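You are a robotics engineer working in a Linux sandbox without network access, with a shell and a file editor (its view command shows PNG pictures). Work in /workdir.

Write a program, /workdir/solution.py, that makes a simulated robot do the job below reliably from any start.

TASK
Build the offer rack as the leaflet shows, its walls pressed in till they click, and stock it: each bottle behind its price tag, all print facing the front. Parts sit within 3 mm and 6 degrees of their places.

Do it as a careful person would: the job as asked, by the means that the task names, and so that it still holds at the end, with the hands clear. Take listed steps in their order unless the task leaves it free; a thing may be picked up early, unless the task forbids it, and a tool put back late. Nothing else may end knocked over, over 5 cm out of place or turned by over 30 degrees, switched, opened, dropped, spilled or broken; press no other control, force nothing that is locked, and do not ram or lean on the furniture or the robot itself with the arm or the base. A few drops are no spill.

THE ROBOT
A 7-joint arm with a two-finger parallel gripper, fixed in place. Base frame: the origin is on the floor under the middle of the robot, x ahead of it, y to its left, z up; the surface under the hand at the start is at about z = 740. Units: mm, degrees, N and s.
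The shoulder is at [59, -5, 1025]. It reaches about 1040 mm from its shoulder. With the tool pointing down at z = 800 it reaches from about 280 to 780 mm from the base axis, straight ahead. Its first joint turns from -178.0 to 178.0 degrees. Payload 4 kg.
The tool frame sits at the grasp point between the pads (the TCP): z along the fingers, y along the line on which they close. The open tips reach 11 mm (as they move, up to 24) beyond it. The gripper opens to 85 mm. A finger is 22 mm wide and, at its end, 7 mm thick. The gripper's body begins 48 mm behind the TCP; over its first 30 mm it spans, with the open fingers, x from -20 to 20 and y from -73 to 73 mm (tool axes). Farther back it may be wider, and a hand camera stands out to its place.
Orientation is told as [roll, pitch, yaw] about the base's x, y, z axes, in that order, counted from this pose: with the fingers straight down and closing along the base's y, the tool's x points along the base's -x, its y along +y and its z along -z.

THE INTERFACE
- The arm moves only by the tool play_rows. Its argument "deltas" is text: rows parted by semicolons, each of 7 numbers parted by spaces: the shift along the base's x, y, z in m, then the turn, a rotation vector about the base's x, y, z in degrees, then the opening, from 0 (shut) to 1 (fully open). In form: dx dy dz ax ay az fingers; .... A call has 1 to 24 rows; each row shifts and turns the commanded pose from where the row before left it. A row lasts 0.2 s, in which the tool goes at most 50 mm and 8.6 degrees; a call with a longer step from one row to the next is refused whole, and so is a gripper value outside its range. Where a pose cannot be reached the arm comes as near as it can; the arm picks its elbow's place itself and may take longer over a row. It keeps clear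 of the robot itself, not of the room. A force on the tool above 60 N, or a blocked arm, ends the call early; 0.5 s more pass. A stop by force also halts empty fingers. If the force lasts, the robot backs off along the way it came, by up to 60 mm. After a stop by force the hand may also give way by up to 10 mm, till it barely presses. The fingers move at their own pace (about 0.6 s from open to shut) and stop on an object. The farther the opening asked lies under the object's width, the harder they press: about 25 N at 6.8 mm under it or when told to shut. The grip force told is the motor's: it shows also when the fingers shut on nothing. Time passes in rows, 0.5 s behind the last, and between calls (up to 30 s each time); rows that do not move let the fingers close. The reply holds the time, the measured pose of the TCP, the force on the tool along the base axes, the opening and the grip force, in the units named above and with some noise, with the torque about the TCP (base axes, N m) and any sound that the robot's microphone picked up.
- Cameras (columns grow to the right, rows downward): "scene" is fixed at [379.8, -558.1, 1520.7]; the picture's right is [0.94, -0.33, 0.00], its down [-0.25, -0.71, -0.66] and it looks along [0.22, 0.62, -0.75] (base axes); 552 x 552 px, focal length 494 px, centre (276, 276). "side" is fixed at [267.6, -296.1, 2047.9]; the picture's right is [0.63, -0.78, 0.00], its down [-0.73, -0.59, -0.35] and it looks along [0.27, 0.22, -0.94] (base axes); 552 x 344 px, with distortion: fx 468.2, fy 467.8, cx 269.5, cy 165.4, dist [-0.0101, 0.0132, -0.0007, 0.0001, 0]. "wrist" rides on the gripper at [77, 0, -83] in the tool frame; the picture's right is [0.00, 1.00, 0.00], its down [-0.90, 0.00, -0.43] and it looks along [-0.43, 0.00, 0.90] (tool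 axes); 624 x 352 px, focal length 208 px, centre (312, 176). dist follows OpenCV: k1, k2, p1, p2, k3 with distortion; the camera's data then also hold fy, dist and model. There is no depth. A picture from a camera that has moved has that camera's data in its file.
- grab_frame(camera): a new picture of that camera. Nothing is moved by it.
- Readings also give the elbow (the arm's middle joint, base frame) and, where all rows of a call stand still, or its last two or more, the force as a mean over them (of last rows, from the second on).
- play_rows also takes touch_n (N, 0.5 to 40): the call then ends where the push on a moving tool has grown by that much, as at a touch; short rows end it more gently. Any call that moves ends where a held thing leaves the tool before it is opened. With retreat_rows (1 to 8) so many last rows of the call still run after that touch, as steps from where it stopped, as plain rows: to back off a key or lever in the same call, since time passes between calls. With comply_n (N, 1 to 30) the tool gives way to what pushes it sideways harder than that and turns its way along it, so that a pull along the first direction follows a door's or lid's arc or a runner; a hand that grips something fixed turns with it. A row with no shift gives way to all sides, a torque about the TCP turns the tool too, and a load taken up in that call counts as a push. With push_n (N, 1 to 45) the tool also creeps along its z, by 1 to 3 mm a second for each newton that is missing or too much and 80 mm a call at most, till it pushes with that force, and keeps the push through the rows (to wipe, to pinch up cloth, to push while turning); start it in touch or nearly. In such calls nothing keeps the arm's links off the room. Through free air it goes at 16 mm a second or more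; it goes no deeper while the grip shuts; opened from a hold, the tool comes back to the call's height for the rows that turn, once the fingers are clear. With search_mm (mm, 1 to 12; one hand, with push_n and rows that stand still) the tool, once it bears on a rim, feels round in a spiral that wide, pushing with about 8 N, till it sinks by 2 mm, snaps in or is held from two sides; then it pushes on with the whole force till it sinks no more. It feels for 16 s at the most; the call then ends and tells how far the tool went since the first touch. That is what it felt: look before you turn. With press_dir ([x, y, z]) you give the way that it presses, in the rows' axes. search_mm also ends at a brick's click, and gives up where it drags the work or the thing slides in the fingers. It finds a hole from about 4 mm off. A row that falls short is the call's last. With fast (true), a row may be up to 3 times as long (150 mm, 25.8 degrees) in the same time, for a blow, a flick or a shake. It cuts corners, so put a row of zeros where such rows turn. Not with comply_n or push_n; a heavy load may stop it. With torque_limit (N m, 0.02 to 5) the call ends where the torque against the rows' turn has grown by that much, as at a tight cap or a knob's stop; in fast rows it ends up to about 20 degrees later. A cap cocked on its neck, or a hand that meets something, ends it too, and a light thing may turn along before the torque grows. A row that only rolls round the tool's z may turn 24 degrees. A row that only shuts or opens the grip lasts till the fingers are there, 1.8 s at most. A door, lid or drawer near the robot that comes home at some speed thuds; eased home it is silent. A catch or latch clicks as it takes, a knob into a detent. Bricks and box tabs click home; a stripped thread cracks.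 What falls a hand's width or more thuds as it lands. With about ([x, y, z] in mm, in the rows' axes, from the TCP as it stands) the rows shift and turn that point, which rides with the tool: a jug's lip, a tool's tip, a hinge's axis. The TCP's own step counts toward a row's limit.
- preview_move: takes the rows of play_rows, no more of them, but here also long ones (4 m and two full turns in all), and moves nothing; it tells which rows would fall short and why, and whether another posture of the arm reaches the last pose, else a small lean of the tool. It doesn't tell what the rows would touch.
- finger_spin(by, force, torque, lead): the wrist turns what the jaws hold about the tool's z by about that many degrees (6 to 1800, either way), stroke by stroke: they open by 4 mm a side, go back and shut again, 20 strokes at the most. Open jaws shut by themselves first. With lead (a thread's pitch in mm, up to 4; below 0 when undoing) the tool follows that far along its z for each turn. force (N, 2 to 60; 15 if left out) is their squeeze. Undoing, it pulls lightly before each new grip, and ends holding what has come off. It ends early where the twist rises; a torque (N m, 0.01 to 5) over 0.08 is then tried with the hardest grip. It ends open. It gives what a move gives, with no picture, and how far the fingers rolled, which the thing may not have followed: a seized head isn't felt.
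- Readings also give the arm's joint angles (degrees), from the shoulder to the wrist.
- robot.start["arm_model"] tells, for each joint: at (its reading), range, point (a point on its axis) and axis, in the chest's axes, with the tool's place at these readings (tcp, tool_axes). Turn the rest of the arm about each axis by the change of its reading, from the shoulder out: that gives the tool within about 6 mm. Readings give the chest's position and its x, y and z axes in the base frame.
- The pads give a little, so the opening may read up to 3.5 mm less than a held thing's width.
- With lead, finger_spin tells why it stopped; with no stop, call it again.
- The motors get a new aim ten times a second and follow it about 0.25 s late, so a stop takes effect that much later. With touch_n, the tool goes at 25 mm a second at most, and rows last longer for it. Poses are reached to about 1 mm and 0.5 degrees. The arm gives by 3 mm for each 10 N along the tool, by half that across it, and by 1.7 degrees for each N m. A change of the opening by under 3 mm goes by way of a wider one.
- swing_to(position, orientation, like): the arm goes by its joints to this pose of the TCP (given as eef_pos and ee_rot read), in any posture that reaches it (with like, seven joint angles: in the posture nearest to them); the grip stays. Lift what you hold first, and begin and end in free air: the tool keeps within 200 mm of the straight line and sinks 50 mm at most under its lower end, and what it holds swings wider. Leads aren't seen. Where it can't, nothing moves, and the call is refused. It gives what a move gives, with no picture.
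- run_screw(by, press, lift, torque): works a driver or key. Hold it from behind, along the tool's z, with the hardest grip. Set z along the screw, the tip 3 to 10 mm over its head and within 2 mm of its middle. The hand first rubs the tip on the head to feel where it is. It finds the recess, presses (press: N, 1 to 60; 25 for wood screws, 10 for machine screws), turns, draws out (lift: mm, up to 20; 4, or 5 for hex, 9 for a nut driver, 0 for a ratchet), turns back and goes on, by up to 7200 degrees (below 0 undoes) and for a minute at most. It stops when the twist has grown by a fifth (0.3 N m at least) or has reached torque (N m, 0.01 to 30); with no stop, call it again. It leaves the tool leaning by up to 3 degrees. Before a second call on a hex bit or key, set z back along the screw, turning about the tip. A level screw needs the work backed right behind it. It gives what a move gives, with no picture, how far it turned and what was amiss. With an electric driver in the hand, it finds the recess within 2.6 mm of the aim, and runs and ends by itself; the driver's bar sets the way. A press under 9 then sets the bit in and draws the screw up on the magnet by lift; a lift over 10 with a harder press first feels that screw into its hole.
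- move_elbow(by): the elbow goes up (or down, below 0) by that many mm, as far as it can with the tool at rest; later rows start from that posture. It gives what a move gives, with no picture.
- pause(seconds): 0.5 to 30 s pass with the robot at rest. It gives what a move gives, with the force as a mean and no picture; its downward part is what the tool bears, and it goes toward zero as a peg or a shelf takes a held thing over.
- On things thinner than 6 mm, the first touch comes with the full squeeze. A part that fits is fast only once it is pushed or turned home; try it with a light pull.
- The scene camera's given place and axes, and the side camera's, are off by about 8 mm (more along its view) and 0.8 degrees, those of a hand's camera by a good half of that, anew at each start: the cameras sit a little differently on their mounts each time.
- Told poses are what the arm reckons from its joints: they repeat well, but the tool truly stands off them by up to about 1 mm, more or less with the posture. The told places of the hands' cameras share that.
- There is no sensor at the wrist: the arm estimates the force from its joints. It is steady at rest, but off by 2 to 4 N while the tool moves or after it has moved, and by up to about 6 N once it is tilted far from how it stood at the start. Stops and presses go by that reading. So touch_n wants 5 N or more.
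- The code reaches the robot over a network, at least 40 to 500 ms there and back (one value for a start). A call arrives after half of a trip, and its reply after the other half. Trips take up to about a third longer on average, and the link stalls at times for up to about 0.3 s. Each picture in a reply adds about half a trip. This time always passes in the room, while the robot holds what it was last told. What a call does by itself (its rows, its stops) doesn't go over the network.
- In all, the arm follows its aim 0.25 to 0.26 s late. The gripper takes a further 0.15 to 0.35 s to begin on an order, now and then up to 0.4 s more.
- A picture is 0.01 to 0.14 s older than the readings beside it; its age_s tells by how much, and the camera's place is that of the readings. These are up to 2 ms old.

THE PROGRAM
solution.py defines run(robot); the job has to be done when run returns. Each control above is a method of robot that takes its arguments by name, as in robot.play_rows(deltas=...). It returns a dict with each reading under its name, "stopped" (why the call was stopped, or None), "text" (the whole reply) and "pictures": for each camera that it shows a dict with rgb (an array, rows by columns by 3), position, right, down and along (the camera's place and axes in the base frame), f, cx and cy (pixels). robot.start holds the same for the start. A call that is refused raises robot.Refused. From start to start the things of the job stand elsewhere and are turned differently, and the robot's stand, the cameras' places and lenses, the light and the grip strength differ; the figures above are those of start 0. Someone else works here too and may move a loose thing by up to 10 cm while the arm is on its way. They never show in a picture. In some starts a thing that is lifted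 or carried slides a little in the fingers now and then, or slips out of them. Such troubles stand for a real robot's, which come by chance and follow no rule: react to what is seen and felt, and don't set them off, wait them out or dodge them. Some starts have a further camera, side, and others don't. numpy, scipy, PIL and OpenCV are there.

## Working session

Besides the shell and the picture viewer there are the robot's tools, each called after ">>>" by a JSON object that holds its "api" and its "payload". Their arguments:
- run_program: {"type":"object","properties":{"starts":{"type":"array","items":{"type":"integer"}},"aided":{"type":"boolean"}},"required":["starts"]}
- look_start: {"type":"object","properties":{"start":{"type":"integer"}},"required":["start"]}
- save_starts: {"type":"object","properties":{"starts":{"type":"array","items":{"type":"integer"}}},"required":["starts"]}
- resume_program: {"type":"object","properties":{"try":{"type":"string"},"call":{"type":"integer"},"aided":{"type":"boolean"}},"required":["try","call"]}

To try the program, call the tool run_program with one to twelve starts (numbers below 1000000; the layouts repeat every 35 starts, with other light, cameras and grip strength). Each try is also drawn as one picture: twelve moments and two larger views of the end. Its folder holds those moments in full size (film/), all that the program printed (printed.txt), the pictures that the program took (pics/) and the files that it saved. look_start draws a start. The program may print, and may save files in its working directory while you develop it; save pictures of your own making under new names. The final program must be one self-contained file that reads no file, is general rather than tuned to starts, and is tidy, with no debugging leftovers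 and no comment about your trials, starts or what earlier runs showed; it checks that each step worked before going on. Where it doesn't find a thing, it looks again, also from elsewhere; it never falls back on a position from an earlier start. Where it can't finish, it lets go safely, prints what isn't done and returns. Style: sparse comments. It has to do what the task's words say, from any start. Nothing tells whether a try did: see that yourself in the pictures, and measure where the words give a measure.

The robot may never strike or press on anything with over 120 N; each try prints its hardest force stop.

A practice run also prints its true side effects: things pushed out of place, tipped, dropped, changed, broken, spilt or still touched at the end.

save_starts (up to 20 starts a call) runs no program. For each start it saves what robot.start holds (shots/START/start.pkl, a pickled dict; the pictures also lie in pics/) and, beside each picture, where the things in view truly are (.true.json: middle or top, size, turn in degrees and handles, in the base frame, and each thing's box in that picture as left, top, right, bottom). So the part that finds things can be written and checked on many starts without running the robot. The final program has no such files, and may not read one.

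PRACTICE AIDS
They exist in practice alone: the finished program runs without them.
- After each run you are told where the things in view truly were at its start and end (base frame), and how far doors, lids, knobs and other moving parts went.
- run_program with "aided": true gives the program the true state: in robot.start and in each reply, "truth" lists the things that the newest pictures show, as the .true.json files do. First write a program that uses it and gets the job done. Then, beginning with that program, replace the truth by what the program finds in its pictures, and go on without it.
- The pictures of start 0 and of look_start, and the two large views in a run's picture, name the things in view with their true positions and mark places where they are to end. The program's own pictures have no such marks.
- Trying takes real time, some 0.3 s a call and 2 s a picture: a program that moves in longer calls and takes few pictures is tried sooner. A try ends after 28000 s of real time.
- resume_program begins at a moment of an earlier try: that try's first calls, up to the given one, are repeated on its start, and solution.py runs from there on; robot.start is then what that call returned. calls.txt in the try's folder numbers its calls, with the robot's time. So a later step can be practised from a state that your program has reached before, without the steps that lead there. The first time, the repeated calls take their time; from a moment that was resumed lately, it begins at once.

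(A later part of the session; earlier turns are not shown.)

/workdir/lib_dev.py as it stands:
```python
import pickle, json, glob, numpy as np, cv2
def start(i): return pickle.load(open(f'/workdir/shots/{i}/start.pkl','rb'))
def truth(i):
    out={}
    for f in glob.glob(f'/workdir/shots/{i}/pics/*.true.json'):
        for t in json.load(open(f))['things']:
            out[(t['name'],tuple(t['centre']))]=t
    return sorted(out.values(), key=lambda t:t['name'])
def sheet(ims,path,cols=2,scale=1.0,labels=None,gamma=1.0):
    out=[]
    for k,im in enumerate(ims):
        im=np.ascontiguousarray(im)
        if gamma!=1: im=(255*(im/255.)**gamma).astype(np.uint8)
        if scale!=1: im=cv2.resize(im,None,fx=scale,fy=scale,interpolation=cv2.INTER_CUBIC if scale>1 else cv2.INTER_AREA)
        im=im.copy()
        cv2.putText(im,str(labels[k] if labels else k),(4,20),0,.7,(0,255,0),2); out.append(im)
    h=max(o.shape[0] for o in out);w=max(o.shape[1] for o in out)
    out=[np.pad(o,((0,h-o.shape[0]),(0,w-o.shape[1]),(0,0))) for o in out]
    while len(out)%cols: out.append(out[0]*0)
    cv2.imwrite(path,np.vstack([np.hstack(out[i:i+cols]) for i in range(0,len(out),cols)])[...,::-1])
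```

View /tmp/a.png

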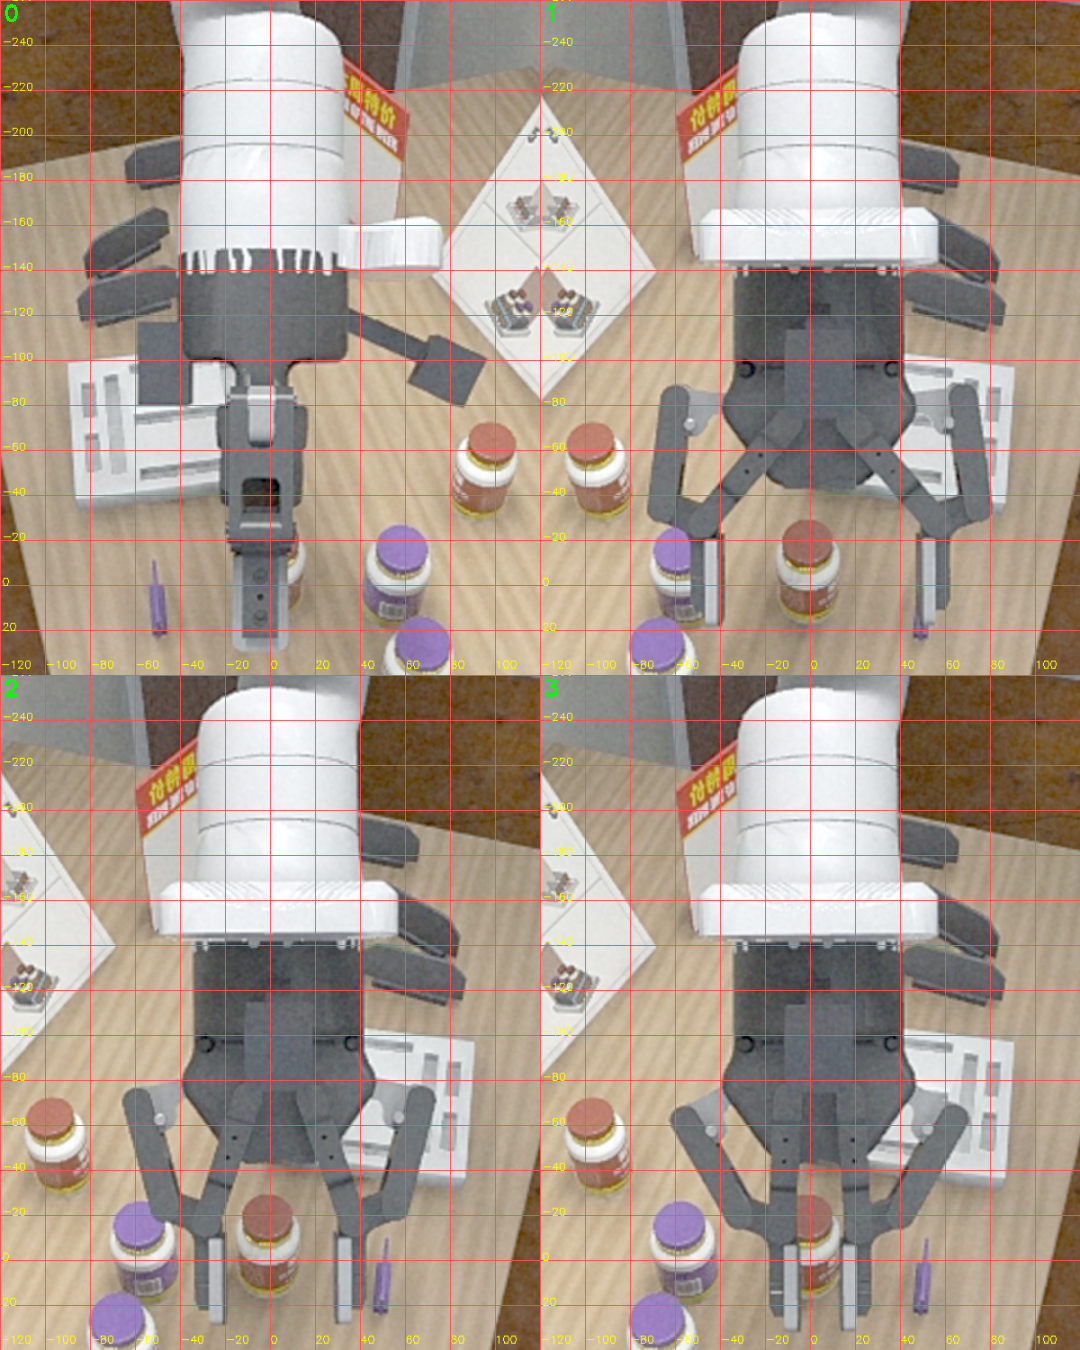

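View /tmp/b.png

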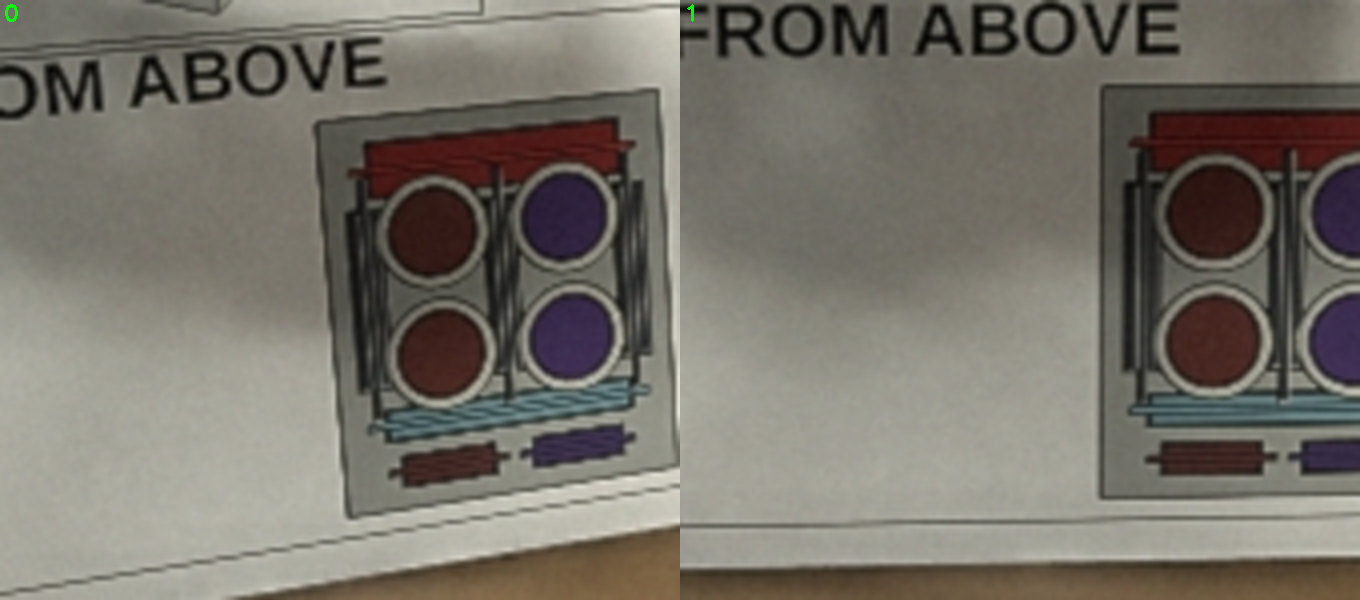

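```bash
cd /workdir; cat > dev/leaf.py <<'E'
import sys; sys.path.insert(0,'/workdir')
from lib_dev import *
from scipy.optimize import least_squares
from scipy.spatial.transform import Rotation as Rot
from scipy.ndimage import map_coordinates
np.set_printoptions(suppress=True,linewidth=170,precision=2)
P=pickle.load(open('/workdir/runs/006_start0/pics.pkl','rb'))
im=P[0][1]['rgb'][::-1,::-1].astype('f4')
src=np.array([[-76,86],[76,86],[76,-86],[-76,-86]],'f4')
dst=(np.array([[317,123],[657,91],[680,464],[350,517]],'f4')+.5)/4-.5+[230,150]
g=im.mean(2)
for it in range(4):
    H=cv2.getPerspectiveTransform(src,dst.astype('f4'))
    L=[]
    for i in range(4):
        a,b=dst[i],dst[(i+1)%4];t=(b-a)/np.linalg.norm(b-a);n=np.array([-t[1],t[0]])
        s=np.arange(-2,2,.05);q=[]
        for f in np.linspace(.1,.9,30):
            p=a+f*(b-a)+s[:,None]*n;v=map_coordinates(g,p[:,::-1].T,order=3);q.append(p[v.argmin()])
        q=np.array(q,'f4');l=cv2.fitLine(q,cv2.DIST_HUBER,0,.01,.01).ravel();L.append(np.cross([l[2],l[3],1],[l[2]+l[0],l[3]+l[1],1]))
    dst=np.array([(lambda c:c[:2]/c[2])(np.cross(L[i-1],L[i])) for i in range(4)])
H=cv2.getPerspectiveTransform(src,dst.astype('f4'))
def at(X): u=cv2.perspectiveTransform(X[None].astype('f8'),H)[0]; return map_coordinates(g,u[:,::-1].T,order=3)
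a=np.linspace(0,2*np.pi,90);C=np.c_[np.cos(a),np.sin(a)]
from scipy.optimize import minimize
for c in ([-29.5,34],[29.5,34],[-29.5,-19],[29.5,-19]):
    r=minimize(lambda p:-at(p[:2]+p[2]*C).mean(),np.r_[c,22],method='Nelder-Mead');print(r.x)
R0=np.diag([-1.,1,-1])
rz=lambda a:Rot.from_euler('z',a,degrees=True).as_matrix()
ry=lambda a:Rot.from_euler('y',a,degrees=True).as_matrix()
for i in range(0,35,5):
    s=start(i);q=s['joint angles'];m=s['arm_model'];p=np.array(m['point'])
    R=rz(q[0])@ry(q[1])@rz(-q[2])@ry(q[3])@rz(-q[4])@ry(q[5])@rz(-q[6])
    T=Rot.from_euler('xyz',s['ee_rot'],degrees=True).as_matrix()@R0
    print(s['chest position'],p[0],p[1],np.linalg.norm(p[3]-p[1]),np.linalg.norm(p[5]-p[3]),np.linalg.norm(p[5]-m['tcp']),Rot.from_matrix(R.T@T).as_rotvec(degrees=True))
from collections import defaultdict
D=defaultdict(list)
for i in range(35):
    for t in truth(i): D[t['name']].append(t['centre'][:2]+[np.hypot(*t['centre'][:2]),np.degrees(np.arctan2(t['centre'][1],t['centre'][0]))])
for k,v in D.items(): print(k,np.min(v,0),np.max(v,0))
E
python3 dev/leaf.py
```

```text
[-29.43  34.59  21.99]
[30.04 34.53 21.97]
[-29.42 -19.63  22.02]
[ 30.14 -19.59  22.01]
[-0.0, 0.1, 1024.7] [  60.     0.  -128.4] [58.8 -5.2  0. ] 420.8342904279545 314.3514116399034 309.5002100160838 [   0.08   -0.02 -179.96]
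[-0.1, 0.1, 1024.7] [  60.     0.  -128.4] [61.1 -5.3  0. ] 420.82920526028136 314.3818219935752 309.50085621852486 [  0.02   0.11 179.95]
[0.0, -0.0, 1024.7] [  60.     0.  -128.4] [64.6 -2.8  0. ] 420.7057641630312 314.41644359034404 309.50008077543373 [ -0.02   0.   179.91]
[-0.1, -0.1, 1025.0] [  60.     0.  -128.4] [57.3 -4.7  0. ] 420.7766390853941 314.36625136932236 309.50006462034867 [  -0.05    0.04 -179.95]
[-0.0, 0.1, 1024.9] [  60.     0.  -128.4] [65.2 -1.3  0. ] 420.7431520536014 314.46376579822356 309.50012924068386 [   0.05    0.01 -179.99]
[0.1, -0.1, 1024.7] [  60.     0.  -128.4] [64.7 -2.6  0. ] 420.78446977045144 314.3961831829388 309.50006462034867 [ -0.     0.01 179.97]
[-0.0, -0.1, 1024.7] [  60.     0.  -128.4] [64.8 -2.3  0. ] 420.79977423948316 314.36683985433325 309.50006462034867 [  0.06  -0.14 179.94]
blue front fence [320.   149.   401.2   13.77] [764.   680.   951.76  60.42]
brown price tag [ 293.   -294.    302.2   -31.76] [558.   154.   558.62  21.96]
grey divider [329.   182.   459.49  19.71] [647.   626.   854.87  60.8 ]
purple price tag [ 303.   -139.    303.16  -17.35] [582.   234.   610.7   30.64]
rack plinth [396.    32.   434.58   3.63] [739.   349.   773.08  36.25]
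red header board [503.   233.   673.67  17.  ] [835.   615.   928.99  50.72]
small iron bottle [ 391.   -161.    391.56  -16.04] [815.   230.   815.02  27.54]
small lutein bottle [ 411.   -264.    414.04  -23.51] [768.   193.   783.49  16.98]
brass bearing [ 344.   -340.    419.45  -44.66] [ 494.   -140.    549.21  -17.5 ]
long post [ 519.   -340.    571.81  -33.23] [ 669.   -140.    695.46  -12.74]
round offer sign [ 614.   -340.    659.24  -28.98] [ 764.   -140.    787.27  -11.09]
short post [ 434.   -340.    495.94  -38.08] [ 584.   -140.    631.39  -14.69]
leaflet [729.   105.   736.52   8.2 ] [911.   288.   955.44  17.54]
```

```bash
cd /workdir; cat > dev/exp_base.py <<'E'
import numpy as np, pickle, time
from scipy.spatial.transform import Rotation as Rot
R0=np.diag([-1.,1,-1])
def toR(rpy): return Rot.from_euler('xyz',rpy,degrees=True).as_matrix()@R0
def toRPY(R): return Rot.from_matrix(R@R0.T).as_euler('xyz',degrees=True)
rz=lambda a:Rot.from_euler('z',a,degrees=True).as_matrix()
ry=lambda a:Rot.from_euler('y',a,degrees=True).as_matrix()
class A:
    def __init__(s,robot): s.rb=robot;s.r=robot.start;s.g=1;s.pics=[]
    def show(s,tag=''):
        r=s.r;extra=[l for l in r['text'].split('\n') if l.split(':')[0] not in('t','eef_pos','ee_rot','force','wrist_torque','finger_gap','grasp_force','joint angles','elbow','chest position','chest axes')]
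        print(tag,r['t'],r['eef_pos'],r['ee_rot'],'F',r['force'],r['wrist_torque'],'g',r['finger_gap'],r['grasp_force'],extra)
    def raw(s,rows,tag='',**k):
        s.r=s.rb.play_rows(deltas=';'.join(' '.join('%.6f'%v for v in list(np.array(w[:3])/1000)+list(w[3:6])+[s.g]) for w in rows),**k);s.show(tag)
    def go(s,p,R=None,g=None,step=40,tag='go',**k):
        if g is not None:s.g=g/85
        Ra=toR(s.r['ee_rot']);R=Ra if R is None else R
        d=np.array(p)-s.r['eef_pos']; rv=Rot.from_matrix(R@Ra.T).as_rotvec(degrees=True)
        n=int(max(np.linalg.norm(d)/step,np.linalg.norm(rv)/8))+1
        rows=[np.r_[d,rv]/n]*n
        while rows: s.raw(rows[:24],tag,**k);rows=rows[24:]
    def grip(s,g): s.g=g/85;s.raw([np.zeros(6)],'grip')
    def snap(s,tag='',c='wrist'):
        r=s.rb.grab_frame(camera=c); s.pics.append((tag,s.r,r['pictures'][c],r.get('truth')))
        return r
    def tell(s,*names):
        r=s.snap('tell')
        for t in r['truth']:
            if any(n in t['name'] for n in names): print('   ',{k:v for k,v in t.items() if k not in('box','size')})
    def save(s): pickle.dump(s.pics,open('pics.pkl','wb'))
E
cat dev/exp_base.py - > solution.py <<'E'
def run(robot):
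    a=A(robot);Z=np.zeros(6)
    R=rz(-178)@R0
    a.go([508,182,900],rz(-90)@R0,g=24);a.go([508,182,900],R)
    for i in range(3): a.raw([Z],'zero')
    for i in range(4): a.raw([[.3,0,0,0,0,0]],'x.3')
    for i in range(4): a.raw([[0,0,0,0,0,.2]],'yaw.2')
    for i in range(3): a.go([508,182,900],R,tag='fix')
    R=rz(182)@R0
    a.go([508,183.5,802],R);a.go([508,183.5,802],R);a.snap('pre');a.grip(0);a.snap('held')
    a.go([508,183.5,880],R);a.tell('divider')
    c=np.array([503.8,33.7,0])+rz(-100.5)@[0,7.5,0]
    R=rz(-190.5)@R0
    a.go(c+[0,0,880],R);a.go(c+[0,0,828],R);a.go(c+[0,0,828],R);a.tell('divider','plinth')
    a.go(c+[0,0,810],R,step=2,touch_n=6);a.tell('divider','plinth')
    for f in (10,15,20,25,30,35,40):
        a.raw([Z]*5,'push %d'%f,push_n=f)
        if 'click' in a.r['text']: break
    a.tell('divider','plinth')
    a.grip(24);a.go(c+[0,0,900],R)
    a.tell('divider','plinth')
    # second divider, aimed 2 mm off
    R=rz(-157)@R0
    a.go([523,256.5,900],R);a.go([523,256.5,802],R);a.grip(0);a.go([523,256.5,880],R)
    c=np.array([503.8,33.7,0])+rz(-100.5)@[-59+1.5,7.5+1.5,0]
    R=rz(-190.5)@R0
    a.go(c+[0,0,880],R);a.go(c+[0,0,828],R);a.go(c+[0,0,828],R)
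    a.go(c+[0,0,810],R,step=2,touch_n=6);a.tell('divider','plinth')
    a.raw([Z]*5,'search',push_n=25,search_mm=4);a.tell('divider','plinth')
    a.grip(24);a.go(c+[0,0,900],R)
    # tag
    R=rz(-102)@R0
    a.go([445,-137.5,900],R);a.go([445,-137.5,784],R);a.grip(0);a.go([445,-137.5,880],R);a.tell('tag')
    c=np.array([503.8,33.7,0])+rz(-100.5)@[29.5,-69.2,0]
    R=rz(-100.5)@R0
    a.go(c+[0,0,880],R);a.go(c+[0,0,810],R);a.go(c+[0,0,810],R)
    a.go(c+[0,0,790],R,step=2,touch_n=6);a.tell('tag','plinth')
    for f in (10,20,30):
        a.raw([Z]*5,'push %d'%f,push_n=f)
        if 'click' in a.r['text']: break
    a.grip(24);a.go(c+[0,0,900],R);a.tell('tag','plinth')
    # is the plinth loose?
    c=np.array([503.8,33.7,0])+rz(-100.5)@[100,0,0]
    a.go(c+[0,0,900],R,g=0);a.go(c+[0,0,770],R)
    c=np.array([503.8,33.7,0])+rz(-100.5)@[67,0,0]
    a.go(c+[0,0,770],R,step=2,touch_n=20);a.go(c+[0,-10,900],R);a.tell('plinth')
    a.save()
E
```

```text
(no output)
```

>>> {"api": "run_program", "payload": {"starts": [0], "aided": true}}

```text
start 0: the program ran to its end; ended at 118 s after 74 calls; force stops 0; side effects: none; picture: runs/007_start0/film.png
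truly, at the start (base frame, mm): rack plinth middle [504.0, 32.0, 751.0], turned -100.0 degrees; brown price tag middle [475.0, -294.0, 758.0], turned -92.0 degrees; small iron bottle middle [536.0, -152.0, 782.0], turned -85.0 degrees; small iron bottle middle [732.0, -123.0, 782.0], turned -99.0 degrees; purple price tag middle [445.0, -139.0, 758.0], turned -102.0 degrees; small lutein bottle middle [607.0, -264.0, 782.0], turned -117.0 degrees; small lutein bottle middle [623.0, -190.0, 782.0], turned 179.0 degrees; grey divider middle [508.0, 182.0, 768.0], turned -88.0 degrees; grey divider middle [523.0, 255.0, 768.0], turned -67.0 degrees; grey divider middle [601.0, 365.0, 768.0], turned -91.0 degrees; blue front fence middle [654.0, 200.0, 762.0], turned -99.0 degrees; red header board middle [762.0, 233.0, 834.0], turned -75.0 degrees
truly, at the end (base frame, mm): rack plinth middle [507.0, 51.0, 751.0], turned -101.0 degrees; brown price tag middle [475.0, -294.0, 758.0], turned -92.0 degrees; small iron bottle middle [536.0, -152.0, 782.0], turned -85.0 degrees; small iron bottle middle [732.0, -123.0, 782.0], turned -99.0 degrees; purple price tag middle [434.0, 34.0, 770.0], turned -100.0 degrees; small lutein bottle middle [607.0, -264.0, 782.0], turned -117.0 degrees; small lutein bottle middle [623.0, -190.0, 782.0], turned 179.0 degrees; grey divider middle [514.0, 49.0, 780.0], turned -101.0 degrees; grey divider middle [525.0, 107.0, 780.0], turned -101.0 degrees; grey divider middle [601.0, 365.0, 768.0], turned -91.0 degrees; blue front fence middle [654.0, 200.0, 762.0], turned -99.0 degrees; red header board middle [762.0, 233.0, 834.0], turned -75.0 degrees; short post middle [534.0, -440.0, 784.0], turned -90.0 degrees; brass bearing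 middle [444.0, -440.0, 745.0], turned 90.0 degrees; long post middle [619.0, -440.0, 809.0], turned -90.0 degrees; leaflet middle [935.0, -50.0, 873.0], turned -81.0 degrees
as far along as the tool got"]
    {'name': 'rack plinth', 'centre': [504.0, 33.0, 751.0], 'yaw': -100.0, 'tilt': 0, 'foot_top_z': [740.0, 762.0]}
    {'name': 'brown price tag', 'centre': [475.0, -294.0, 758.0], 'yaw': -92.0, 'tilt': 0, 'foot_top_z': [740.0, 776.0]}
    {'name': 'purple price tag', 'centre': [431.0, 15.0, 770.0], 'yaw': -101.0, 'tilt': 0, 'foot_top_z': [752.0, 789.0]}
push 10 99.2 [430.3, 16.6, 796.2] [-0.2, 0.2, -100.5] F [-1.5, 0.3, 10.0] [-0.26, 0.21, 0.07] g 2.9 20.5 ['mean force: [-1.33, 0.4, 9.07]', "joints allow a turn about the tool's z of: [320.0, -160.0]"]
push 20 101.2 [430.5, 16.6, 796.1] [-0.2, 0.2, -100.4] F [-3.5, -0.1, 19.7] [-0.18, 0.25, 0.09] g 3.2 19.8 ['mean force: [-3.5, 0.0, 18.61]', "joints allow a turn about the tool's z of: [320.0, -160.0]"]
push 30 103.1 [430.5, 16.9, 791.3] [0.0, 0.4, -100.4] F [-3.9, -0.1, 24.4] [-0.26, 0.15, 0.15] g 3.2 20.2 ['mean force: [-4.15, -0.48, 25.04]', "joints allow a turn about the tool's z of: [320.0, -160.0]"]
grip 105.6 [430.3, 16.9, 791.3] [0.0, 0.4, -100.4] F [-0.3, 1.4, 0.4] [-0.34, -0.03, -0.01] g 24.1 0.0 ['mean force: [-0.14, 1.26, 0.35]', "joints allow a turn about the tool's z of: [320.0, -160.0]"]
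go 107.1 [429.4, 16.8, 889.6] [-0.1, -0.1, -100.4] F [0.3, 0.3, 0.6] [-0.14, 0.13, -0.04] g 24.1 0.0 ["joints allow a turn about the tool's z of: [320.0, -170.0]"]
    {'name': 'rack plinth', 'centre': [504.0, 33.0, 751.0], 'yaw': -100.0, 'tilt': 0, 'foot_top_z': [740.0, 762.0]}
    {'name': 'brown price tag', 'centre': [475.0, -294.0, 758.0], 'yaw': -92.0, 'tilt': 0, 'foot_top_z': [740.0, 776.0]}
    {'name': 'purple price tag', 'centre': [431.0, 15.0, 770.0], 'yaw': -100.0, 'tilt': 0, 'foot_top_z': [752.0, 788.0]}
go 109.5 [486.4, -64.7, 899.9] [-0.3, 0.0, -100.4] F [0.2, 0.4, -0.3] [-0.16, 0.09, 0.08] g 0.0 20.4 ["joints allow a turn about the tool's z of: [320.0, -150.0]"]
go 111.3 [485.1, -63.9, 769.1] [-0.1, -0.2, -100.8] F [0.3, 0.1, 0.7] [-0.12, 0.07, -0.02] g 0.0 20.5 ["joints allow a turn about the tool's z of: [320.0, -150.0]"]
go 115.7 [490.7, -37.8, 771.6] [-0.1, -0.3, -100.8] F [-3.3, -8.6, 0.8] [-0.16, -0.01, 0.1] g 0.0 14.9 ["joints allow a turn about the tool's z of: [320.0, -150.0]"]
go 117.4 [493.1, -35.9, 899.6] [0.5, 0.4, -100.1] F [-0.4, 0.7, 0.4] [-0.19, -0.02, -0.05] g 0.0 19.8 ["joints allow a turn about the tool's z of: [320.0, -150.0]"]
    {'name': 'rack plinth', 'centre': [507.0, 51.0, 751.0], 'yaw': -101.0, 'tilt': 0, 'foot_top_z': [740.0, 762.0]}
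```

```bash
cd /workdir; cat $(ls -d runs/* | tail -1)/printed.txt | sed 's/, / /g' | cut -c1-330
```

```text
go 3.2 [507.8 183.1 899.8] [0.0 -0.3 -90.2] F [0.7 1.4 0.9] [-0.32 -0.05 0.18] g 24.1 0.0 ["joints allow a turn about the tool's z of: [290.0 -160.0]"]
go 6.3 [508.0 180.8 900.7] [0.0 0.1 -177.8] F [0.3 -0.1 0.3] [-0.05 0.11 -0.04] g 24.1 0.1 ["joints allow a turn about the tool's z of: [210.0 -250.0]"]
zero 7.5 [508.0 181.1 900.8] [0.0 0.1 -177.8] F [0.4 0.2 -0.1] [-0.1 0.11 0.01] g 24.1 0.1 ['mean force: [0.53 0.32 0.11]' "joints allow a turn about the tool's z of: [210.0 -250.0]"]
zero 8.6 [508.0 181.1 900.8] [0.0 0.1 -177.8] F [0.5 0.1 -0.1] [-0.08 0.12 -0.01] g 24.1 0.1 ['mean force: [0.47 0.09 -0.12]' "joints allow a turn about the tool's z of: [210.0 -250.0]"]
zero 9.8 [508.0 181.1 900.8] [0.0 0.1 -177.8] F [0.6 -0.1 -0.1] [-0.11 0.12 0.01] g 24.1 0.0 ['mean force: [0.49 -0.14 -0.14]' "joints allow a turn about the tool's z of: [210.0 -250.0]"]
x.3 11.0 [508.0 181.1 900.8] [0.0 0.1 -177.8] F [0.4 -0.2 -0.2] [-0.08 0.09 0.01] g 24.1 0.1 ["joints allow a turn about the tool's z of: [210.0 -250.0]"]
x.3 12.1 [508.9 180.7 900.5] [0.0 0.1 -177.8] F [1.0 0.0 -0.6] [-0.1 0.18 0.05] g 24.1 0.0 ["joints allow a turn about the tool's z of: [210.0 -250.0]"]
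x.3 13.3 [508.9 180.8 900.6] [0.0 0.1 -177.8] F [0.7 0.2 -0.4] [-0.12 0.13 0.01] g 24.1 0.1 ["joints allow a turn about the tool's z of: [210.0 -250.0]"]
x.3 14.5 [509.3 181.7 900.6] [0.0 0.1 -177.8] F [0.0 -0.2 0.2] [-0.09 0.1 -0.02] g 24.1 0.1 ["joints allow a turn about the tool's z of: [210.0 -250.0]"]
yaw.2 15.7 [509.4 181.6 900.6] [0.0 0.1 -177.8] F [-0.2 0.0 0.2] [-0.1 0.04 -0.08] g 24.1 0.0 ["joints allow a turn about the tool's z of: [210.0 -250.0]"]
yaw.2 16.8 [509.4 181.6 900.6] [0.0 0.1 -177.3] F [-0.3 0.5 -0.1] [-0.19 0.03 0.02] g 24.1 0.1 ["joints allow a turn about the tool's z of: [210.0 -250.0]"]
yaw.2 18.0 [509.3 181.6 900.6] [0.0 0.1 -177.3] F [-0.2 0.2 0.0] [-0.16 0.11 0.03] g 24.1 0.0 ["joints allow a turn about the tool's z of: [210.0 -250.0]"]
yaw.2 19.1 [509.3 181.6 900.6] [0.0 0.1 -177.3] F [-0.1 0.3 0.0] [-0.17 0.12 0.06] g 24.1 0.1 ["joints allow a turn about the tool's z of: [210.0 -250.0]"]
fix 20.3 [508.4 182.1 899.6] [0.0 0.1 -177.8] F [0.2 -0.1 0.6] [-0.11 0.09 0.06] g 24.1 0.0 ["joints allow a turn about the tool's z of: [210.0 -250.0]"]
fix 21.4 [508.4 182.1 899.7] [0.0 0.1 -177.8] F [0.1 0.1 0.7] [-0.15 0.1 0.02] g 24.1 0.1 ["joints allow a turn about the tool's z of: [210.0 -250.0]"]
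fix 22.6 [507.1 181.4 900.9] [0.0 0.2 -177.8] F [0.0 1.0 -0.2] [-0.3 0.1 -0.04] g 24.1 0.0 ["joints allow a turn about the tool's z of: [210.0 -250.0]"]
go 24.2 [508.0 184.0 801.8] [-0.1 -0.4 -178.3] F [0.5 1.2 0.0] [-0.27 0.2 0.04] g 24.1 0.0 ["joints allow a turn about the tool's z of: [210.0 -250.0]"]
go 25.3 [508.4 183.3 801.8] [0.0 0.1 -177.8] F [0.2 0.2 0.0] [-0.2 0.16 -0.02] g 24.1 0.1 ["joints allow a turn about the tool's z of: [210.0 -250.0]"]
grip 27.6 [508.4 183.3 801.7] [0.0 0.1 -177.8] F [0.1 0.2 -0.3] [-0.2 0.12 -0.02] g 4.0 21.3 ['mean force: [0.23 0.28 -0.26]' "joints allow a turn about the tool's z of: [210.0 -250.0]"]
go 29.7 [507.5 182.9 880.0] [0.0 0.1 -178.3] F [0.0 0.7 -0.6] [-0.26 0.0 0.08] g 4.0 21.6 ["joints allow a turn about the tool's z of: [210.0 -250.0]"]
    {'name': 'grey divider' 'centre': [507.0 183.0 846.0] 'yaw': -88.0 'tilt': 0 'foot_top_z': [818.0 874.0]}
    {'name': 'grey divider' 'centre': [523.0 255.0 768.0] 'yaw': -67.0 'tilt': 0 'foot_top_z': [740.0 796.0]}
    {'name': 'grey divider' 'centre': [601.0 365.0 768.0] 'yaw': -91.0 'tilt': 0 'foot_top_z': [740.0 796.0]}
go 32.1 [511.4 32.7 880.3] [-0.1 -0.1 169.8] F [1.1 0.6 0.7] [-0.18 0.3 0.13] g 4.0 21.5 ["joints allow a turn about the tool's z of: [220.0 -250.0]"]
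go 33.5 [511.3 32.1 827.5] [0.0 0.0 169.3] F [-0.4 0.7 0.6] [-0.13 -0.12 -0.07] g 4.0 21.3 ["joints allow a turn about the tool's z of: [220.0 -250.0]"]
go 34.7 [510.9 32.5 828.3] [0.0 0.0 169.3] F [-0.1 0.9 -0.2] [-0.15 0.05 0.01] g 4.0 21.2 ["joints allow a turn about the tool's z of: [220.0 -250.0]"]
    {'name': 'rack plinth' 'centre': [504.0 32.0 751.0] 'yaw': -100.0 'tilt': 0 'foot_top_z': [740.0 762.0]}
    {'name': 'grey divider' 'centre': [510.0 33.0 795.0] 'yaw': -101.0 'tilt': 0 'foot_top_z': [766.0 823.0]}
    {'name': 'grey divider' 'centre': [523.0 255.0 768.0] 'yaw': -67.0 'tilt': 0 'foot_top_z': [740.0 796.0]}
    {'name': 'grey divider' 'centre': [601.0 365.0 768.0] 'yaw': -91.0 'tilt': 0 'foot_top_z': [740.0 796.0]}
go 37.6 [511.8 31.7 822.2] [0.0 0.0 169.3] F [0.0 0.3 0.2] [-0.22 -0.03 -0.02] g 4.0 20.9 ["joints allow a turn about the tool's z of: [220.0 -250.0]" "stopped in row 6: the force on the tool changed by as much as was asked; the commanded pose now lies on the row's line as far along as the tool got"]
    {'name': 'rack plinth' 'centre': [504.0 32.0 751.0] 'yaw': -100.0 'tilt': 0 'foot_top_z': [740.0 762.0]}
    {'name': 'grey divider' 'centre': [511.0 32.0 788.0] 'yaw': -101.0 'tilt': 0 'foot_top_z': [760.0 817.0]}
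    {'name': 'grey divider' 'centre': [523.0 255.0 768.0] 'yaw': -67.0 'tilt': 0 'foot_top_z': [740.0 796.0]}
    {'name': 'grey divider' 'centre': [601.0 365.0 768.0] 'yaw': -91.0 'tilt': 0 'foot_top_z': [740.0 796.0]}
push 10 40.2 [512.4 31.7 815.9] [0.1 0.4 169.5] F [2.8 -1.5 -1.3] [-0.06 -0.23 0.14] g 4.0 21.2 ['mean force: [0.56 -1.67 4.53]' "joints allow a turn about the tool's z of: [220.0 -250.0]"]
push 15 42.1 [512.1 31.4 813.5] [0.1 0.4 169.5] F [-3.7 -3.3 16.2] [-0.16 -0.06 0.06] g 4.0 21.1 ['mean force: [-2.37 -2.78 13.15]' "joints allow a turn about the tool's z of: [220.0 -250.0]" 'heard: snap']
push 20 44.1 [512.1 31.4 813.5] [0.1 0.3 169.5] F [-4.7 -3.2 20.5] [-0.2 0.02 0.12] g 4.0 21.0 ['mean force: [-4.48 -3.16 19.42]' "joints allow a turn about the tool's z of: [220.0 -250.0]"]
push 25 46.1 [512.2 31.4 813.2] [0.1 0.3 169.5] F [-6.0 -3.4 25.6] [-0.27 0.13 0.09] g 4.0 20.8 ['mean force: [-5.76 -3.34 24.12]' "joints allow a turn about the tool's z of: [220.0 -250.0]"]
push 30 48.1 [512.8 31.2 809.5] [0.1 0.4 169.5] F [-6.4 -3.2 26.8] [-0.29 -0.02 -0.02] g 4.0 21.5 ['mean force: [-5.89 -3.23 26.65]' "joints allow a turn about the tool's z of: [220.0 -250.0]"]
push 35 50.0 [514.2 30.9 799.2] [0.0 0.5 169.5] F [-4.1 -3.9 26.1] [-0.21 -0.05 0.11] g 4.0 21.4 ['mean force: [-4.54 -3.25 26.85]' "joints allow a turn about the tool's z of: [220.0 -250.0]"]
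push 40 52.0 [515.5 30.8 786.2] [0.0 0.5 169.5] F [-2.6 -3.6 32.3] [-0.14 0.26 0.19] g 4.0 21.3 ['mean force: [-3.13 -2.84 28.55]' "joints allow a turn about the tool's z of: [220.0 -250.0]"]
    {'name': 'rack plinth' 'centre': [504.0 33.0 751.0] 'yaw': -100.0 'tilt': 0 'foot_top_z': [740.0 762.0]}
    {'name': 'grey divider' 'centre': [511.0 31.0 780.0] 'yaw': -100.0 'tilt': 0 'foot_top_z': [752.0 808.0]}
    {'name': 'grey divider' 'centre': [523.0 255.0 768.0] 'yaw': -67.0 'tilt': 0 'foot_top_z': [740.0 796.0]}
    {'name': 'grey divider' 'centre': [601.0 365.0 768.0] 'yaw': -91.0 'tilt': 0 'foot_top_z': [740.0 796.0]}
grip 54.7 [516.0 30.5 786.2] [0.0 0.4 169.6] F [0.2 0.1 0.7] [-0.1 0.05 -0.08] g 24.1 0.1 ['mean force: [-0.04 0.23 0.85]' "joints allow a turn about the tool's z of: [220.0 -240.0]"]
go 56.4 [506.5 34.4 883.3] [0.2 -0.3 169.6] F [0.5 -0.5 -0.2] [0.06 0.17 0.02] g 24.1 0.1 ["joints allow a turn about the tool's z of: [220.0 -250.0]"]
    {'name': 'rack plinth' 'centre': [504.0 33.0 751.0] 'yaw': -100.0 'tilt': 0 'foot_top_z': [740.0 762.0]}
    {'name': 'grey divider' 'centre': [511.0 31.0 780.0] 'yaw': -100.0 'tilt': 0 'foot_top_z': [752.0 808.0]}
    {'name': 'grey divider' 'centre': [523.0 255.0 768.0] 'yaw': -67.0 'tilt': 0 'foot_top_z': [740.0 796.0]}
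    {'name': 'grey divider' 'centre': [601.0 365.0 768.0] 'yaw': -91.0 'tilt': 0 'foot_top_z': [740.0 796.0]}
go 59.3 [522.9 256.4 898.6] [0.0 -0.2 -157.2] F [0.0 0.7 -0.1] [-0.16 0.1 0.09] g 24.1 0.0 ["joints allow a turn about the tool's z of: [210.0 -220.0]"]
go 60.9 [522.8 256.0 802.4] [-0.1 -0.1 -156.8] F [0.4 0.1 -0.3] [-0.25 0.14 0.01] g 24.1 0.1 ["joints allow a turn about the tool's z of: [210.0 -220.0]"]
grip 62.4 [523.0 256.1 802.7] [-0.2 -0.1 -156.8] F [-0.1 -0.4 -0.6] [-0.05 0.05 0.02] g 4.0 21.2 ['mean force: [-0.06 -0.45 -0.53]' "joints allow a turn about the tool's z of: [210.0 -220.0]"]
go 63.8 [523.1 256.6 880.3] [0.2 0.2 -156.8] F [-0.6 1.2 -0.6] [-0.33 -0.13 -0.04] g 4.0 21.0 ["joints allow a turn about the tool's z of: [210.0 -220.0]"]
go 65.9 [523.4 88.3 878.9] [0.1 0.1 169.0] F [0.9 0.9 0.2] [-0.18 0.3 0.02] g 4.0 21.8 ["joints allow a turn about the tool's z of: [210.0 -250.0]"]
go 67.3 [522.8 89.3 828.3] [0.0 0.2 169.6] F [0.6 0.7 -0.1] [-0.14 0.05 -0.09] g 4.0 21.5 ["joints allow a turn about the tool's z of: [210.0 -250.0]"]
go 68.7 [522.8 88.2 828.2] [0.0 -0.3 169.6] F [0.5 0.5 -0.6] [-0.14 0.05 0.03] g 4.0 21.4 ["joints allow a turn about the tool's z of: [210.0 -250.0]"]
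go 70.8 [523.2 88.5 823.8] [-0.1 -0.2 169.6] F [-0.4 0.4 1.5] [-0.08 0.09 0.06] g 4.0 21.3 ["joints allow a turn about the tool's z of: [210.0 -250.0]" "stopped in row 6: the force on the tool changed by as much as was asked; the commanded pose now lies on the row's line as far along as the tool got"]
    {'name': 'rack plinth' 'centre': [504.0 33.0 751.0] 'yaw': -100.0 'tilt': 0 'foot_top_z': [740.0 762.0]}
    {'name': 'grey divider' 'centre': [511.0 31.0 780.0] 'yaw': -100.0 'tilt': 0 'foot_top_z': [752.0 808.0]}
    {'name': 'grey divider' 'centre': [522.0 88.0 789.0] 'yaw': -100.0 'tilt': 0 'foot_top_z': [761.0 817.0]}
    {'name': 'grey divider' 'centre': [601.0 365.0 768.0] 'yaw': -91.0 'tilt': 0 'foot_top_z': [740.0 796.0]}
search 76.0 [521.8 89.3 814.3] [-0.2 0.4 169.8] F [0.0 1.3 1.0] [-0.27 0.13 0.09] g 4.0 20.8 ['mean force: [-2.72 0.4 9.97]' "joints allow a turn about the tool's z of: [210.0 -250.0]" 'the tool went since the first touch: [-0.9 0.8 -9.1]' 'heard: snap' 'stopped in row 5: it sank and bears again or is held from two sides; the co
    {'name': 'rack plinth' 'centre': [504.0 33.0 751.0] 'yaw': -100.0 'tilt': 0 'foot_top_z': [740.0 762.0]}
    {'name': 'grey divider' 'centre': [511.0 31.0 780.0] 'yaw': -100.0 'tilt': 0 'foot_top_z': [752.0 808.0]}
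    {'name': 'grey divider' 'centre': [521.0 89.0 780.0] 'yaw': -100.0 'tilt': 0 'foot_top_z': [752.0 808.0]}
    {'name': 'grey divider' 'centre': [601.0 365.0 768.0] 'yaw': -91.0 'tilt': 0 'foot_top_z': [740.0 796.0]}
grip 78.4 [521.8 89.3 814.2] [-0.2 0.4 169.8] F [0.3 0.6 0.5] [-0.24 0.27 0.11] g 24.1 0.1 ['mean force: [0.2 0.9 0.64]' "joints allow a turn about the tool's z of: [210.0 -250.0]"]
go 80.1 [523.4 88.7 900.0] [0.2 -0.1 169.3] F [0.7 -0.5 0.5] [0.01 -0.02 -0.11] g 24.1 0.0 ["joints allow a turn about the tool's z of: [210.0 -250.0]"]
go 83.5 [444.9 -136.6 899.8] [-0.1 0.1 -101.9] F [-0.3 0.1 -0.1] [-0.12 0.06 0.03] g 24.1 0.0 ["joints allow a turn about the tool's z of: [340.0 -140.0]"]
go 85.0 [445.8 -137.3 784.0] [-0.2 0.0 -102.0] F [0.7 -0.1 1.6] [-0.02 0.19 0.06] g 24.1 0.0 ["joints allow a turn about the tool's z of: [340.0 -140.0]"]
grip 86.6 [445.6 -137.3 784.2] [-0.1 -0.1 -102.0] F [0.2 -0.5 1.4] [-0.09 0.18 0.0] g 2.9 19.4 ['mean force: [0.3 -0.3 1.32]' "joints allow a turn about the tool's z of: [340.0 -140.0]"]
go 88.3 [444.6 -138.4 880.4] [-0.2 -0.1 -102.0] F [0.0 0.9 -0.3] [-0.19 0.09 -0.05] g 2.9 20.2 ["joints allow a turn about the tool's z of: [340.0 -140.0]"]
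    {'name': 'brown price tag' 'centre': [475.0 -294.0 758.0] 'yaw': -92.0 'tilt': 0 'foot_top_z': [740.0 776.0]}
    {'name': 'purple price tag' 'centre': [445.0 -140.0 854.0] 'yaw': -102.0 'tilt': 0 'foot_top_z': [836.0 872.0]}
go 90.8 [430.1 18.2 879.8] [0.2 0.2 -100.5] F [0.4 0.6 0.9] [-0.17 0.02 -0.01] g 2.9 20.3 ["joints allow a turn about the tool's z of: [320.0 -170.0]"]
go 92.2 [431.0 16.6 809.5] [0.1 -0.2 -100.5] F [-0.2 0.1 0.1] [-0.07 0.04 0.12] g 2.9 19.7 ["joints allow a turn about the tool's z of: [320.0 -160.0]"]
go 93.4 [430.2 17.9 810.1] [0.1 -0.2 -100.5] F [-0.9 0.6 -0.2] [-0.09 -0.16 0.07] g 2.9 20.0 ["joints allow a turn about the tool's z of: [320.0 -160.0]"]
go 96.5 [430.2 16.4 796.4] [-0.3 0.4 -100.6] F [0.2 -0.3 1.5] [-0.05 0.08 0.05] g 2.9 20.1 ["joints allow a turn about the tool's z of: [320.0 -160.0]" "stopped in row 11: the force on the tool changed by as much as was asked; the commanded pose now lies on the row's line as far along as the tool got"]
    {'name': 'rack plinth' 'centre': [504.0 33.0 751.0] 'yaw': -100.0 'tilt': 0 'foot_top_z': [740.0 762.0]}
    {'name': 'brown price tag' 'centre': [475.0 -294.0 758.0] 'yaw': -92.0 'tilt': 0 'foot_top_z': [740.0 776.0]}
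    {'name': 'purple price tag' 'centre': [431.0 15.0 770.0] 'yaw': -101.0 'tilt': 0 'foot_top_z': [752.0 789.0]}
push 10 99.2 [430.3 16.6 796.2] [-0.2 0.2 -100.5] F [-1.5 0.3 10.0] [-0.26 0.21 0.07] g 2.9 20.5 ['mean force: [-1.33 0.4 9.07]' "joints allow a turn about the tool's z of: [320.0 -160.0]"]
push 20 101.2 [430.5 16.6 796.1] [-0.2 0.2 -100.4] F [-3.5 -0.1 19.7] [-0.18 0.25 0.09] g 3.2 19.8 ['mean force: [-3.5 0.0 18.61]' "joints allow a turn about the tool's z of: [320.0 -160.0]"]
push 30 103.1 [430.5 16.9 791.3] [0.0 0.4 -100.4] F [-3.9 -0.1 24.4] [-0.26 0.15 0.15] g 3.2 20.2 ['mean force: [-4.15 -0.48 25.04]' "joints allow a turn about the tool's z of: [320.0 -160.0]"]
grip 105.6 [430.3 16.9 791.3] [0.0 0.4 -100.4] F [-0.3 1.4 0.4] [-0.34 -0.03 -0.01] g 24.1 0.0 ['mean force: [-0.14 1.26 0.35]' "joints allow a turn about the tool's z of: [320.0 -160.0]"]
go 107.1 [429.4 16.8 889.6] [-0.1 -0.1 -100.4] F [0.3 0.3 0.6] [-0.14 0.13 -0.04] g 24.1 0.0 ["joints allow a turn about the tool's z of: [320.0 -170.0]"]
    {'name': 'rack plinth' 'centre': [504.0 33.0 751.0] 'yaw': -100.0 'tilt': 0 'foot_top_z': [740.0 762.0]}
    {'name': 'brown price tag' 'centre': [475.0 -294.0 758.0] 'yaw': -92.0 'tilt': 0 'foot_top_z': [740.0 776.0]}
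    {'name': 'purple price tag' 'centre': [431.0 15.0 770.0] 'yaw': -100.0 'tilt': 0 'foot_top_z': [752.0 788.0]}
go 109.5 [486.4 -64.7 899.9] [-0.3 0.0 -100.4] F [0.2 0.4 -0.3] [-0.16 0.09 0.08] g 0.0 20.4 ["joints allow a turn about the tool's z of: [320.0 -150.0]"]
go 111.3 [485.1 -63.9 769.1] [-0.1 -0.2 -100.8] F [0.3 0.1 0.7] [-0.12 0.07 -0.02] g 0.0 20.5 ["joints allow a turn about the tool's z of: [320.0 -150.0]"]
go 115.7 [490.7 -37.8 771.6] [-0.1 -0.3 -100.8] F [-3.3 -8.6 0.8] [-0.16 -0.01 0.1] g 0.0 14.9 ["joints allow a turn about the tool's z of: [320.0 -150.0]"]
go 117.4 [493.1 -35.9 899.6] [0.5 0.4 -100.1] F [-0.4 0.7 0.4] [-0.19 -0.02 -0.05] g 0.0 19.8 ["joints allow a turn about the tool's z of: [320.0 -150.0]"]
    {'name': 'rack plinth' 'centre': [507.0 51.0 751.0] 'yaw': -101.0 'tilt': 0 'foot_top_z': [740.0 762.0]}
```

```bash
cd /workdir; mkdir -p src; cat > src/a_geometry.py <<'E'
"""Build and stock the offer rack, guided by the wrist camera. Units: mm, degrees, N."""
from dataclasses import dataclass, replace
from functools import lru_cache
from itertools import product

import cv2
import numpy as np
from scipy.ndimage import gaussian_filter1d, map_coordinates
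from scipy.optimize import least_squares
from scipy.spatial import cKDTree
from scipy.spatial.transform import Rotation

TABLE = 740.0
UP = np.array([0.0, 0.0, 1.0])
TOOL_DOWN = np.diag([-1.0, 1.0, -1.0])


def wrap(angle, period=360):
    return (angle + period / 2) % period - period / 2


def rot(axis, angle):
    c, s = np.cos(np.radians(angle)), np.sin(np.radians(angle))
    i, j = (axis + 1) % 3, (axis + 2) % 3
    m = np.zeros(np.shape(angle) + (3, 3))
    m[..., axis, axis] = 1
    m[..., i, i] = m[..., j, j] = c
    m[..., j, i], m[..., i, j] = s, -s
    return m


def unit(v):
    return v / (np.linalg.norm(v, axis=-1, keepdims=True) + 1e-9)


def bearing(v):
    return float(np.degrees(np.arctan2(v[1], v[0])))


@dataclass(frozen=True, eq=False)
class Pose:
    p: np.ndarray
    R: np.ndarray

    def __matmul__(self, other):
        return Pose(self.p + self.R @ other.p, self.R @ other.R)

    def inverse(self):
        return Pose(-self.R.T @ self.p, self.R.T)

    def apply(self, points):
        return points @ self.R.T + self.p

    def local(self, points):
        return (points - self.p) @ self.R

    def shifted(self, by):
        return Pose(self.p + by, self.R)

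    def raised(self, by):
        return self.shifted(by * UP)

    def step_to(self, other):
        turn = Rotation.from_matrix(other.R @ self.R.T).as_rotvec(degrees=True)
        return np.r_[other.p - self.p, turn]

    def stepped(self, step):
        return Pose(self.p + step[:3], Rotation.from_rotvec(step[3:], degrees=True).as_matrix() @ self.R)

    @property
    def yaw(self):
        return bearing(self.R[:, 0])

    @property
    def lean(self):
        return float(np.degrees(np.arccos(min(1.0, abs(self.R[2, 2])))))


def flat(x, y, yaw, z=TABLE):
    return Pose(np.array([x, y, z], float), rot(2, yaw))

E
cat > src/c_kin.py <<'E'

# ---------------------------------------------------------------- arm and hand model

SHOULDER = np.array([60.0, 0.0, 1024.7])
UPPER_ARM, FOREARM, HAND = 420.8, 314.4, 309.5
JOINT_LIMITS = np.array([175, 126, 175, 145, 175, 117, 175.0])
SWIVELS = np.array([0, 12, -12, 25, -25, 38, -38, 52, -52, 66, -66.0])


def forward(q):
    """Tool pose and elbow place at the joint angles q."""
    upper = rot(2, q[0]) @ rot(1, q[1])
    fore = upper @ rot(2, -q[2]) @ rot(1, q[3])
    tool = fore @ rot(2, -q[4]) @ rot(1, q[5]) @ rot(2, 180 - q[6])
    elbow = SHOULDER + UPPER_ARM * upper[:, 2]
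    return Pose(elbow + FOREARM * fore[:, 2] + HAND * tool[:, 2], tool), elbow


def postures(pose):
    """Joint angles for each elbow swivel, and how awkward they are (inf: out of range)."""
    reach = pose.p - HAND * pose.R[:, 2] - SHOULDER
    span = np.linalg.norm(reach)
    if not 200 < span < UPPER_ARM + FOREARM - 4:
        return np.zeros((len(SWIVELS), 7)), np.full(len(SWIVELS), np.inf)
    line = reach / span
    side = unit(np.cross(UP, line))
    along = (span ** 2 + UPPER_ARM ** 2 - FOREARM ** 2) / (2 * span)
    a = np.radians(SWIVELS)[:, None]
    elbow = along * line + np.sqrt(UPPER_ARM ** 2 - along ** 2) * (np.cos(a) * np.cross(line, side) + np.sin(a) * side)

    def aim(v):
        return np.degrees([np.arctan2(v[:, 1], v[:, 0]), np.arccos(np.clip(unit(v)[:, 2], -1, 1))])

    q1, q2 = aim(elbow)
    frame = rot(2, q1) @ rot(1, q2)
    q3, q4 = aim(np.einsum("nij,ni->nj", frame, reach - elbow))
    frame = frame @ rot(2, q3) @ rot(1, q4)
    q5, q6 = aim(pose.R[:, 2] @ frame)
    frame = frame @ rot(2, q5) @ rot(1, q6)
    q7, _ = aim(pose.R[:, 0] @ frame)
    q = np.c_[q1, q2, -q3, q4, -q5, q6, wrap(180 - q7)]
    room = JOINT_LIMITS - abs(q)
    cost = (SWIVELS / 45) ** 2 + (np.maximum(0, 1 - room / 22) ** 2).sum(1) * 4
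    cost += 4 * np.maximum(0, 1 - q6 / 30) ** 2 + 4 * np.maximum(0, 1 - q4 / 35) ** 2 + (q5 / 120) ** 4
    return q, np.where((room.min(1) > 3) & (q6 > 8), cost, np.inf)


def posture(*poses):
    """One elbow place that serves all the poses: (awkwardness, joint angles for each)."""
    qs, costs = map(np.array, zip(*map(postures, poses)))
    cost = costs.max(0)
    cost[abs(np.diff(qs, axis=0)).max((0, 2), initial=0) > 60] = np.inf
    best = cost.argmin()
    return cost[best], qs[:, best]


def tip_reach(gap):
    return 24 - 57.15 * (1 - np.sqrt(1 - ((gap / 2 - 5) / 57.15) ** 2))


def hand_boxes(gap):
    """Boxes (low corner, high corner) in the tool frame; y stands for both sides."""
    tip, g = tip_reach(gap), gap / 2
    return np.array([
        [(-11, g, tip - 38), (11, g + 13, tip)],
        [(-15, g, tip - 52), (15, g + 30, tip - 38)],
        [(-20, 6, -58), (20, min(g + 43, 74), tip - 50)],
        [(-20, 0, -95), (20, 74, -58)],
        [(-20, 0, -105), (20, 43, -48)],
        [(-38, 0, -270), (38, 38, -103)],
        [(-59, 0, -123), (-30, 20, -84)],
        [(35, 0, -128), (102, 17, -83)],
        [(30, 0, -170), (82, 47, -143)],
        [(-48, 0, -355), (48, 48, -262)],
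    ])


def box_distance(boxes, points):
    outside = np.maximum(np.maximum(boxes[:, :1] - points, points - boxes[:, 1:]), 0)
    return np.sqrt((outside ** 2).sum(2).min(initial=1e6))


def hand_clearance(tool, gap, points, first=0):
    """Least distance from the hand to the points; far ones count as 60 mm."""
    p = tool.local(points)
    p[:, 1] = abs(p[:, 1])
    near = (p[:, 1] < 135) & (abs(p[:, 0] - 20) < 145) & (p[:, 2] < 85)
    return min(60.0, box_distance(hand_boxes(gap)[first:], p[near]))


def hand_bottom(tool, gap, first=0):
    boxes, up = hand_boxes(gap)[first:], tool.R[2]
    lowest = np.minimum(boxes[:, 0] * up, boxes[:, 1] * up)
    lowest[:, 1] = -boxes[:, 1, 1] * abs(up[1])
    return tool.p[2] + lowest.sum(1).min()

E
cat src/a_geometry.py src/c_kin.py - > solution.py <<'E'
import pickle,time
def run(robot):
    out=[]
    t0=time.time()
    S=[(470,48,1060,-28,5),(470,17,1060,-28,5),(470,-15,1060,-28,5),(720,-8,1070,180,15),(720,17,1070,180,15),(720,42,1070,180,15)]
    for r,b,z,yaw,tilt in S:
        pose=Pose(rot(2,b)@[r,0,z],rot(2,b)@rot(1,-tilt)@rot(2,yaw)@TOOL_DOWN)
        c,q=posture(pose)
        rpy=Rotation.from_matrix(pose.R@TOOL_DOWN).as_euler('xyz',degrees=True)
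        try: a=robot.swing_to(position=pose.p.tolist(),orientation=rpy.tolist(),like=q[0].tolist())
        except robot.Refused as e: print('refused',r,b,e);continue
        g=robot.grab_frame(camera='wrist')
        out.append((a,g['pictures']['wrist'],g['truth']))
        if abs(q[0]-a['joint angles']).max()>6: print(q[0].round(),a['joint angles'])
    pl=[t for a,v,T in out for t in T if 'plinth' in t['name']][0]['centre']
    b=bearing(pl)
    for yaw,tilt,off,z in ((-180,10,(0,-40),965),(-270,-10,(30,0),965),(-90,-10,(-30,0),965),(-25,10,(0,50),965)):
        R=rot(2,b)@rot(1,-10)@rot(2,yaw)@TOOL_DOWN
        pose=Pose(np.r_[pl[:2],z]+rot(2,b)@[off[0]-50,off[1],0],R)
        c,q=posture(pose)
        rpy=Rotation.from_matrix(pose.R@TOOL_DOWN).as_euler('xyz',degrees=True)
        try: a=robot.swing_to(position=pose.p.tolist(),orientation=rpy.tolist(),like=q[0].tolist())
        except robot.Refused as e: print('refused',yaw,c,e);continue
        g=robot.grab_frame(camera='wrist')
        out.append((a,g['pictures']['wrist'],g['truth']))
    pickle.dump(out,open('survey.pkl','wb'))
    print('real',round(time.time()-t0),a['t'])
E
```

```text
(no output)
```

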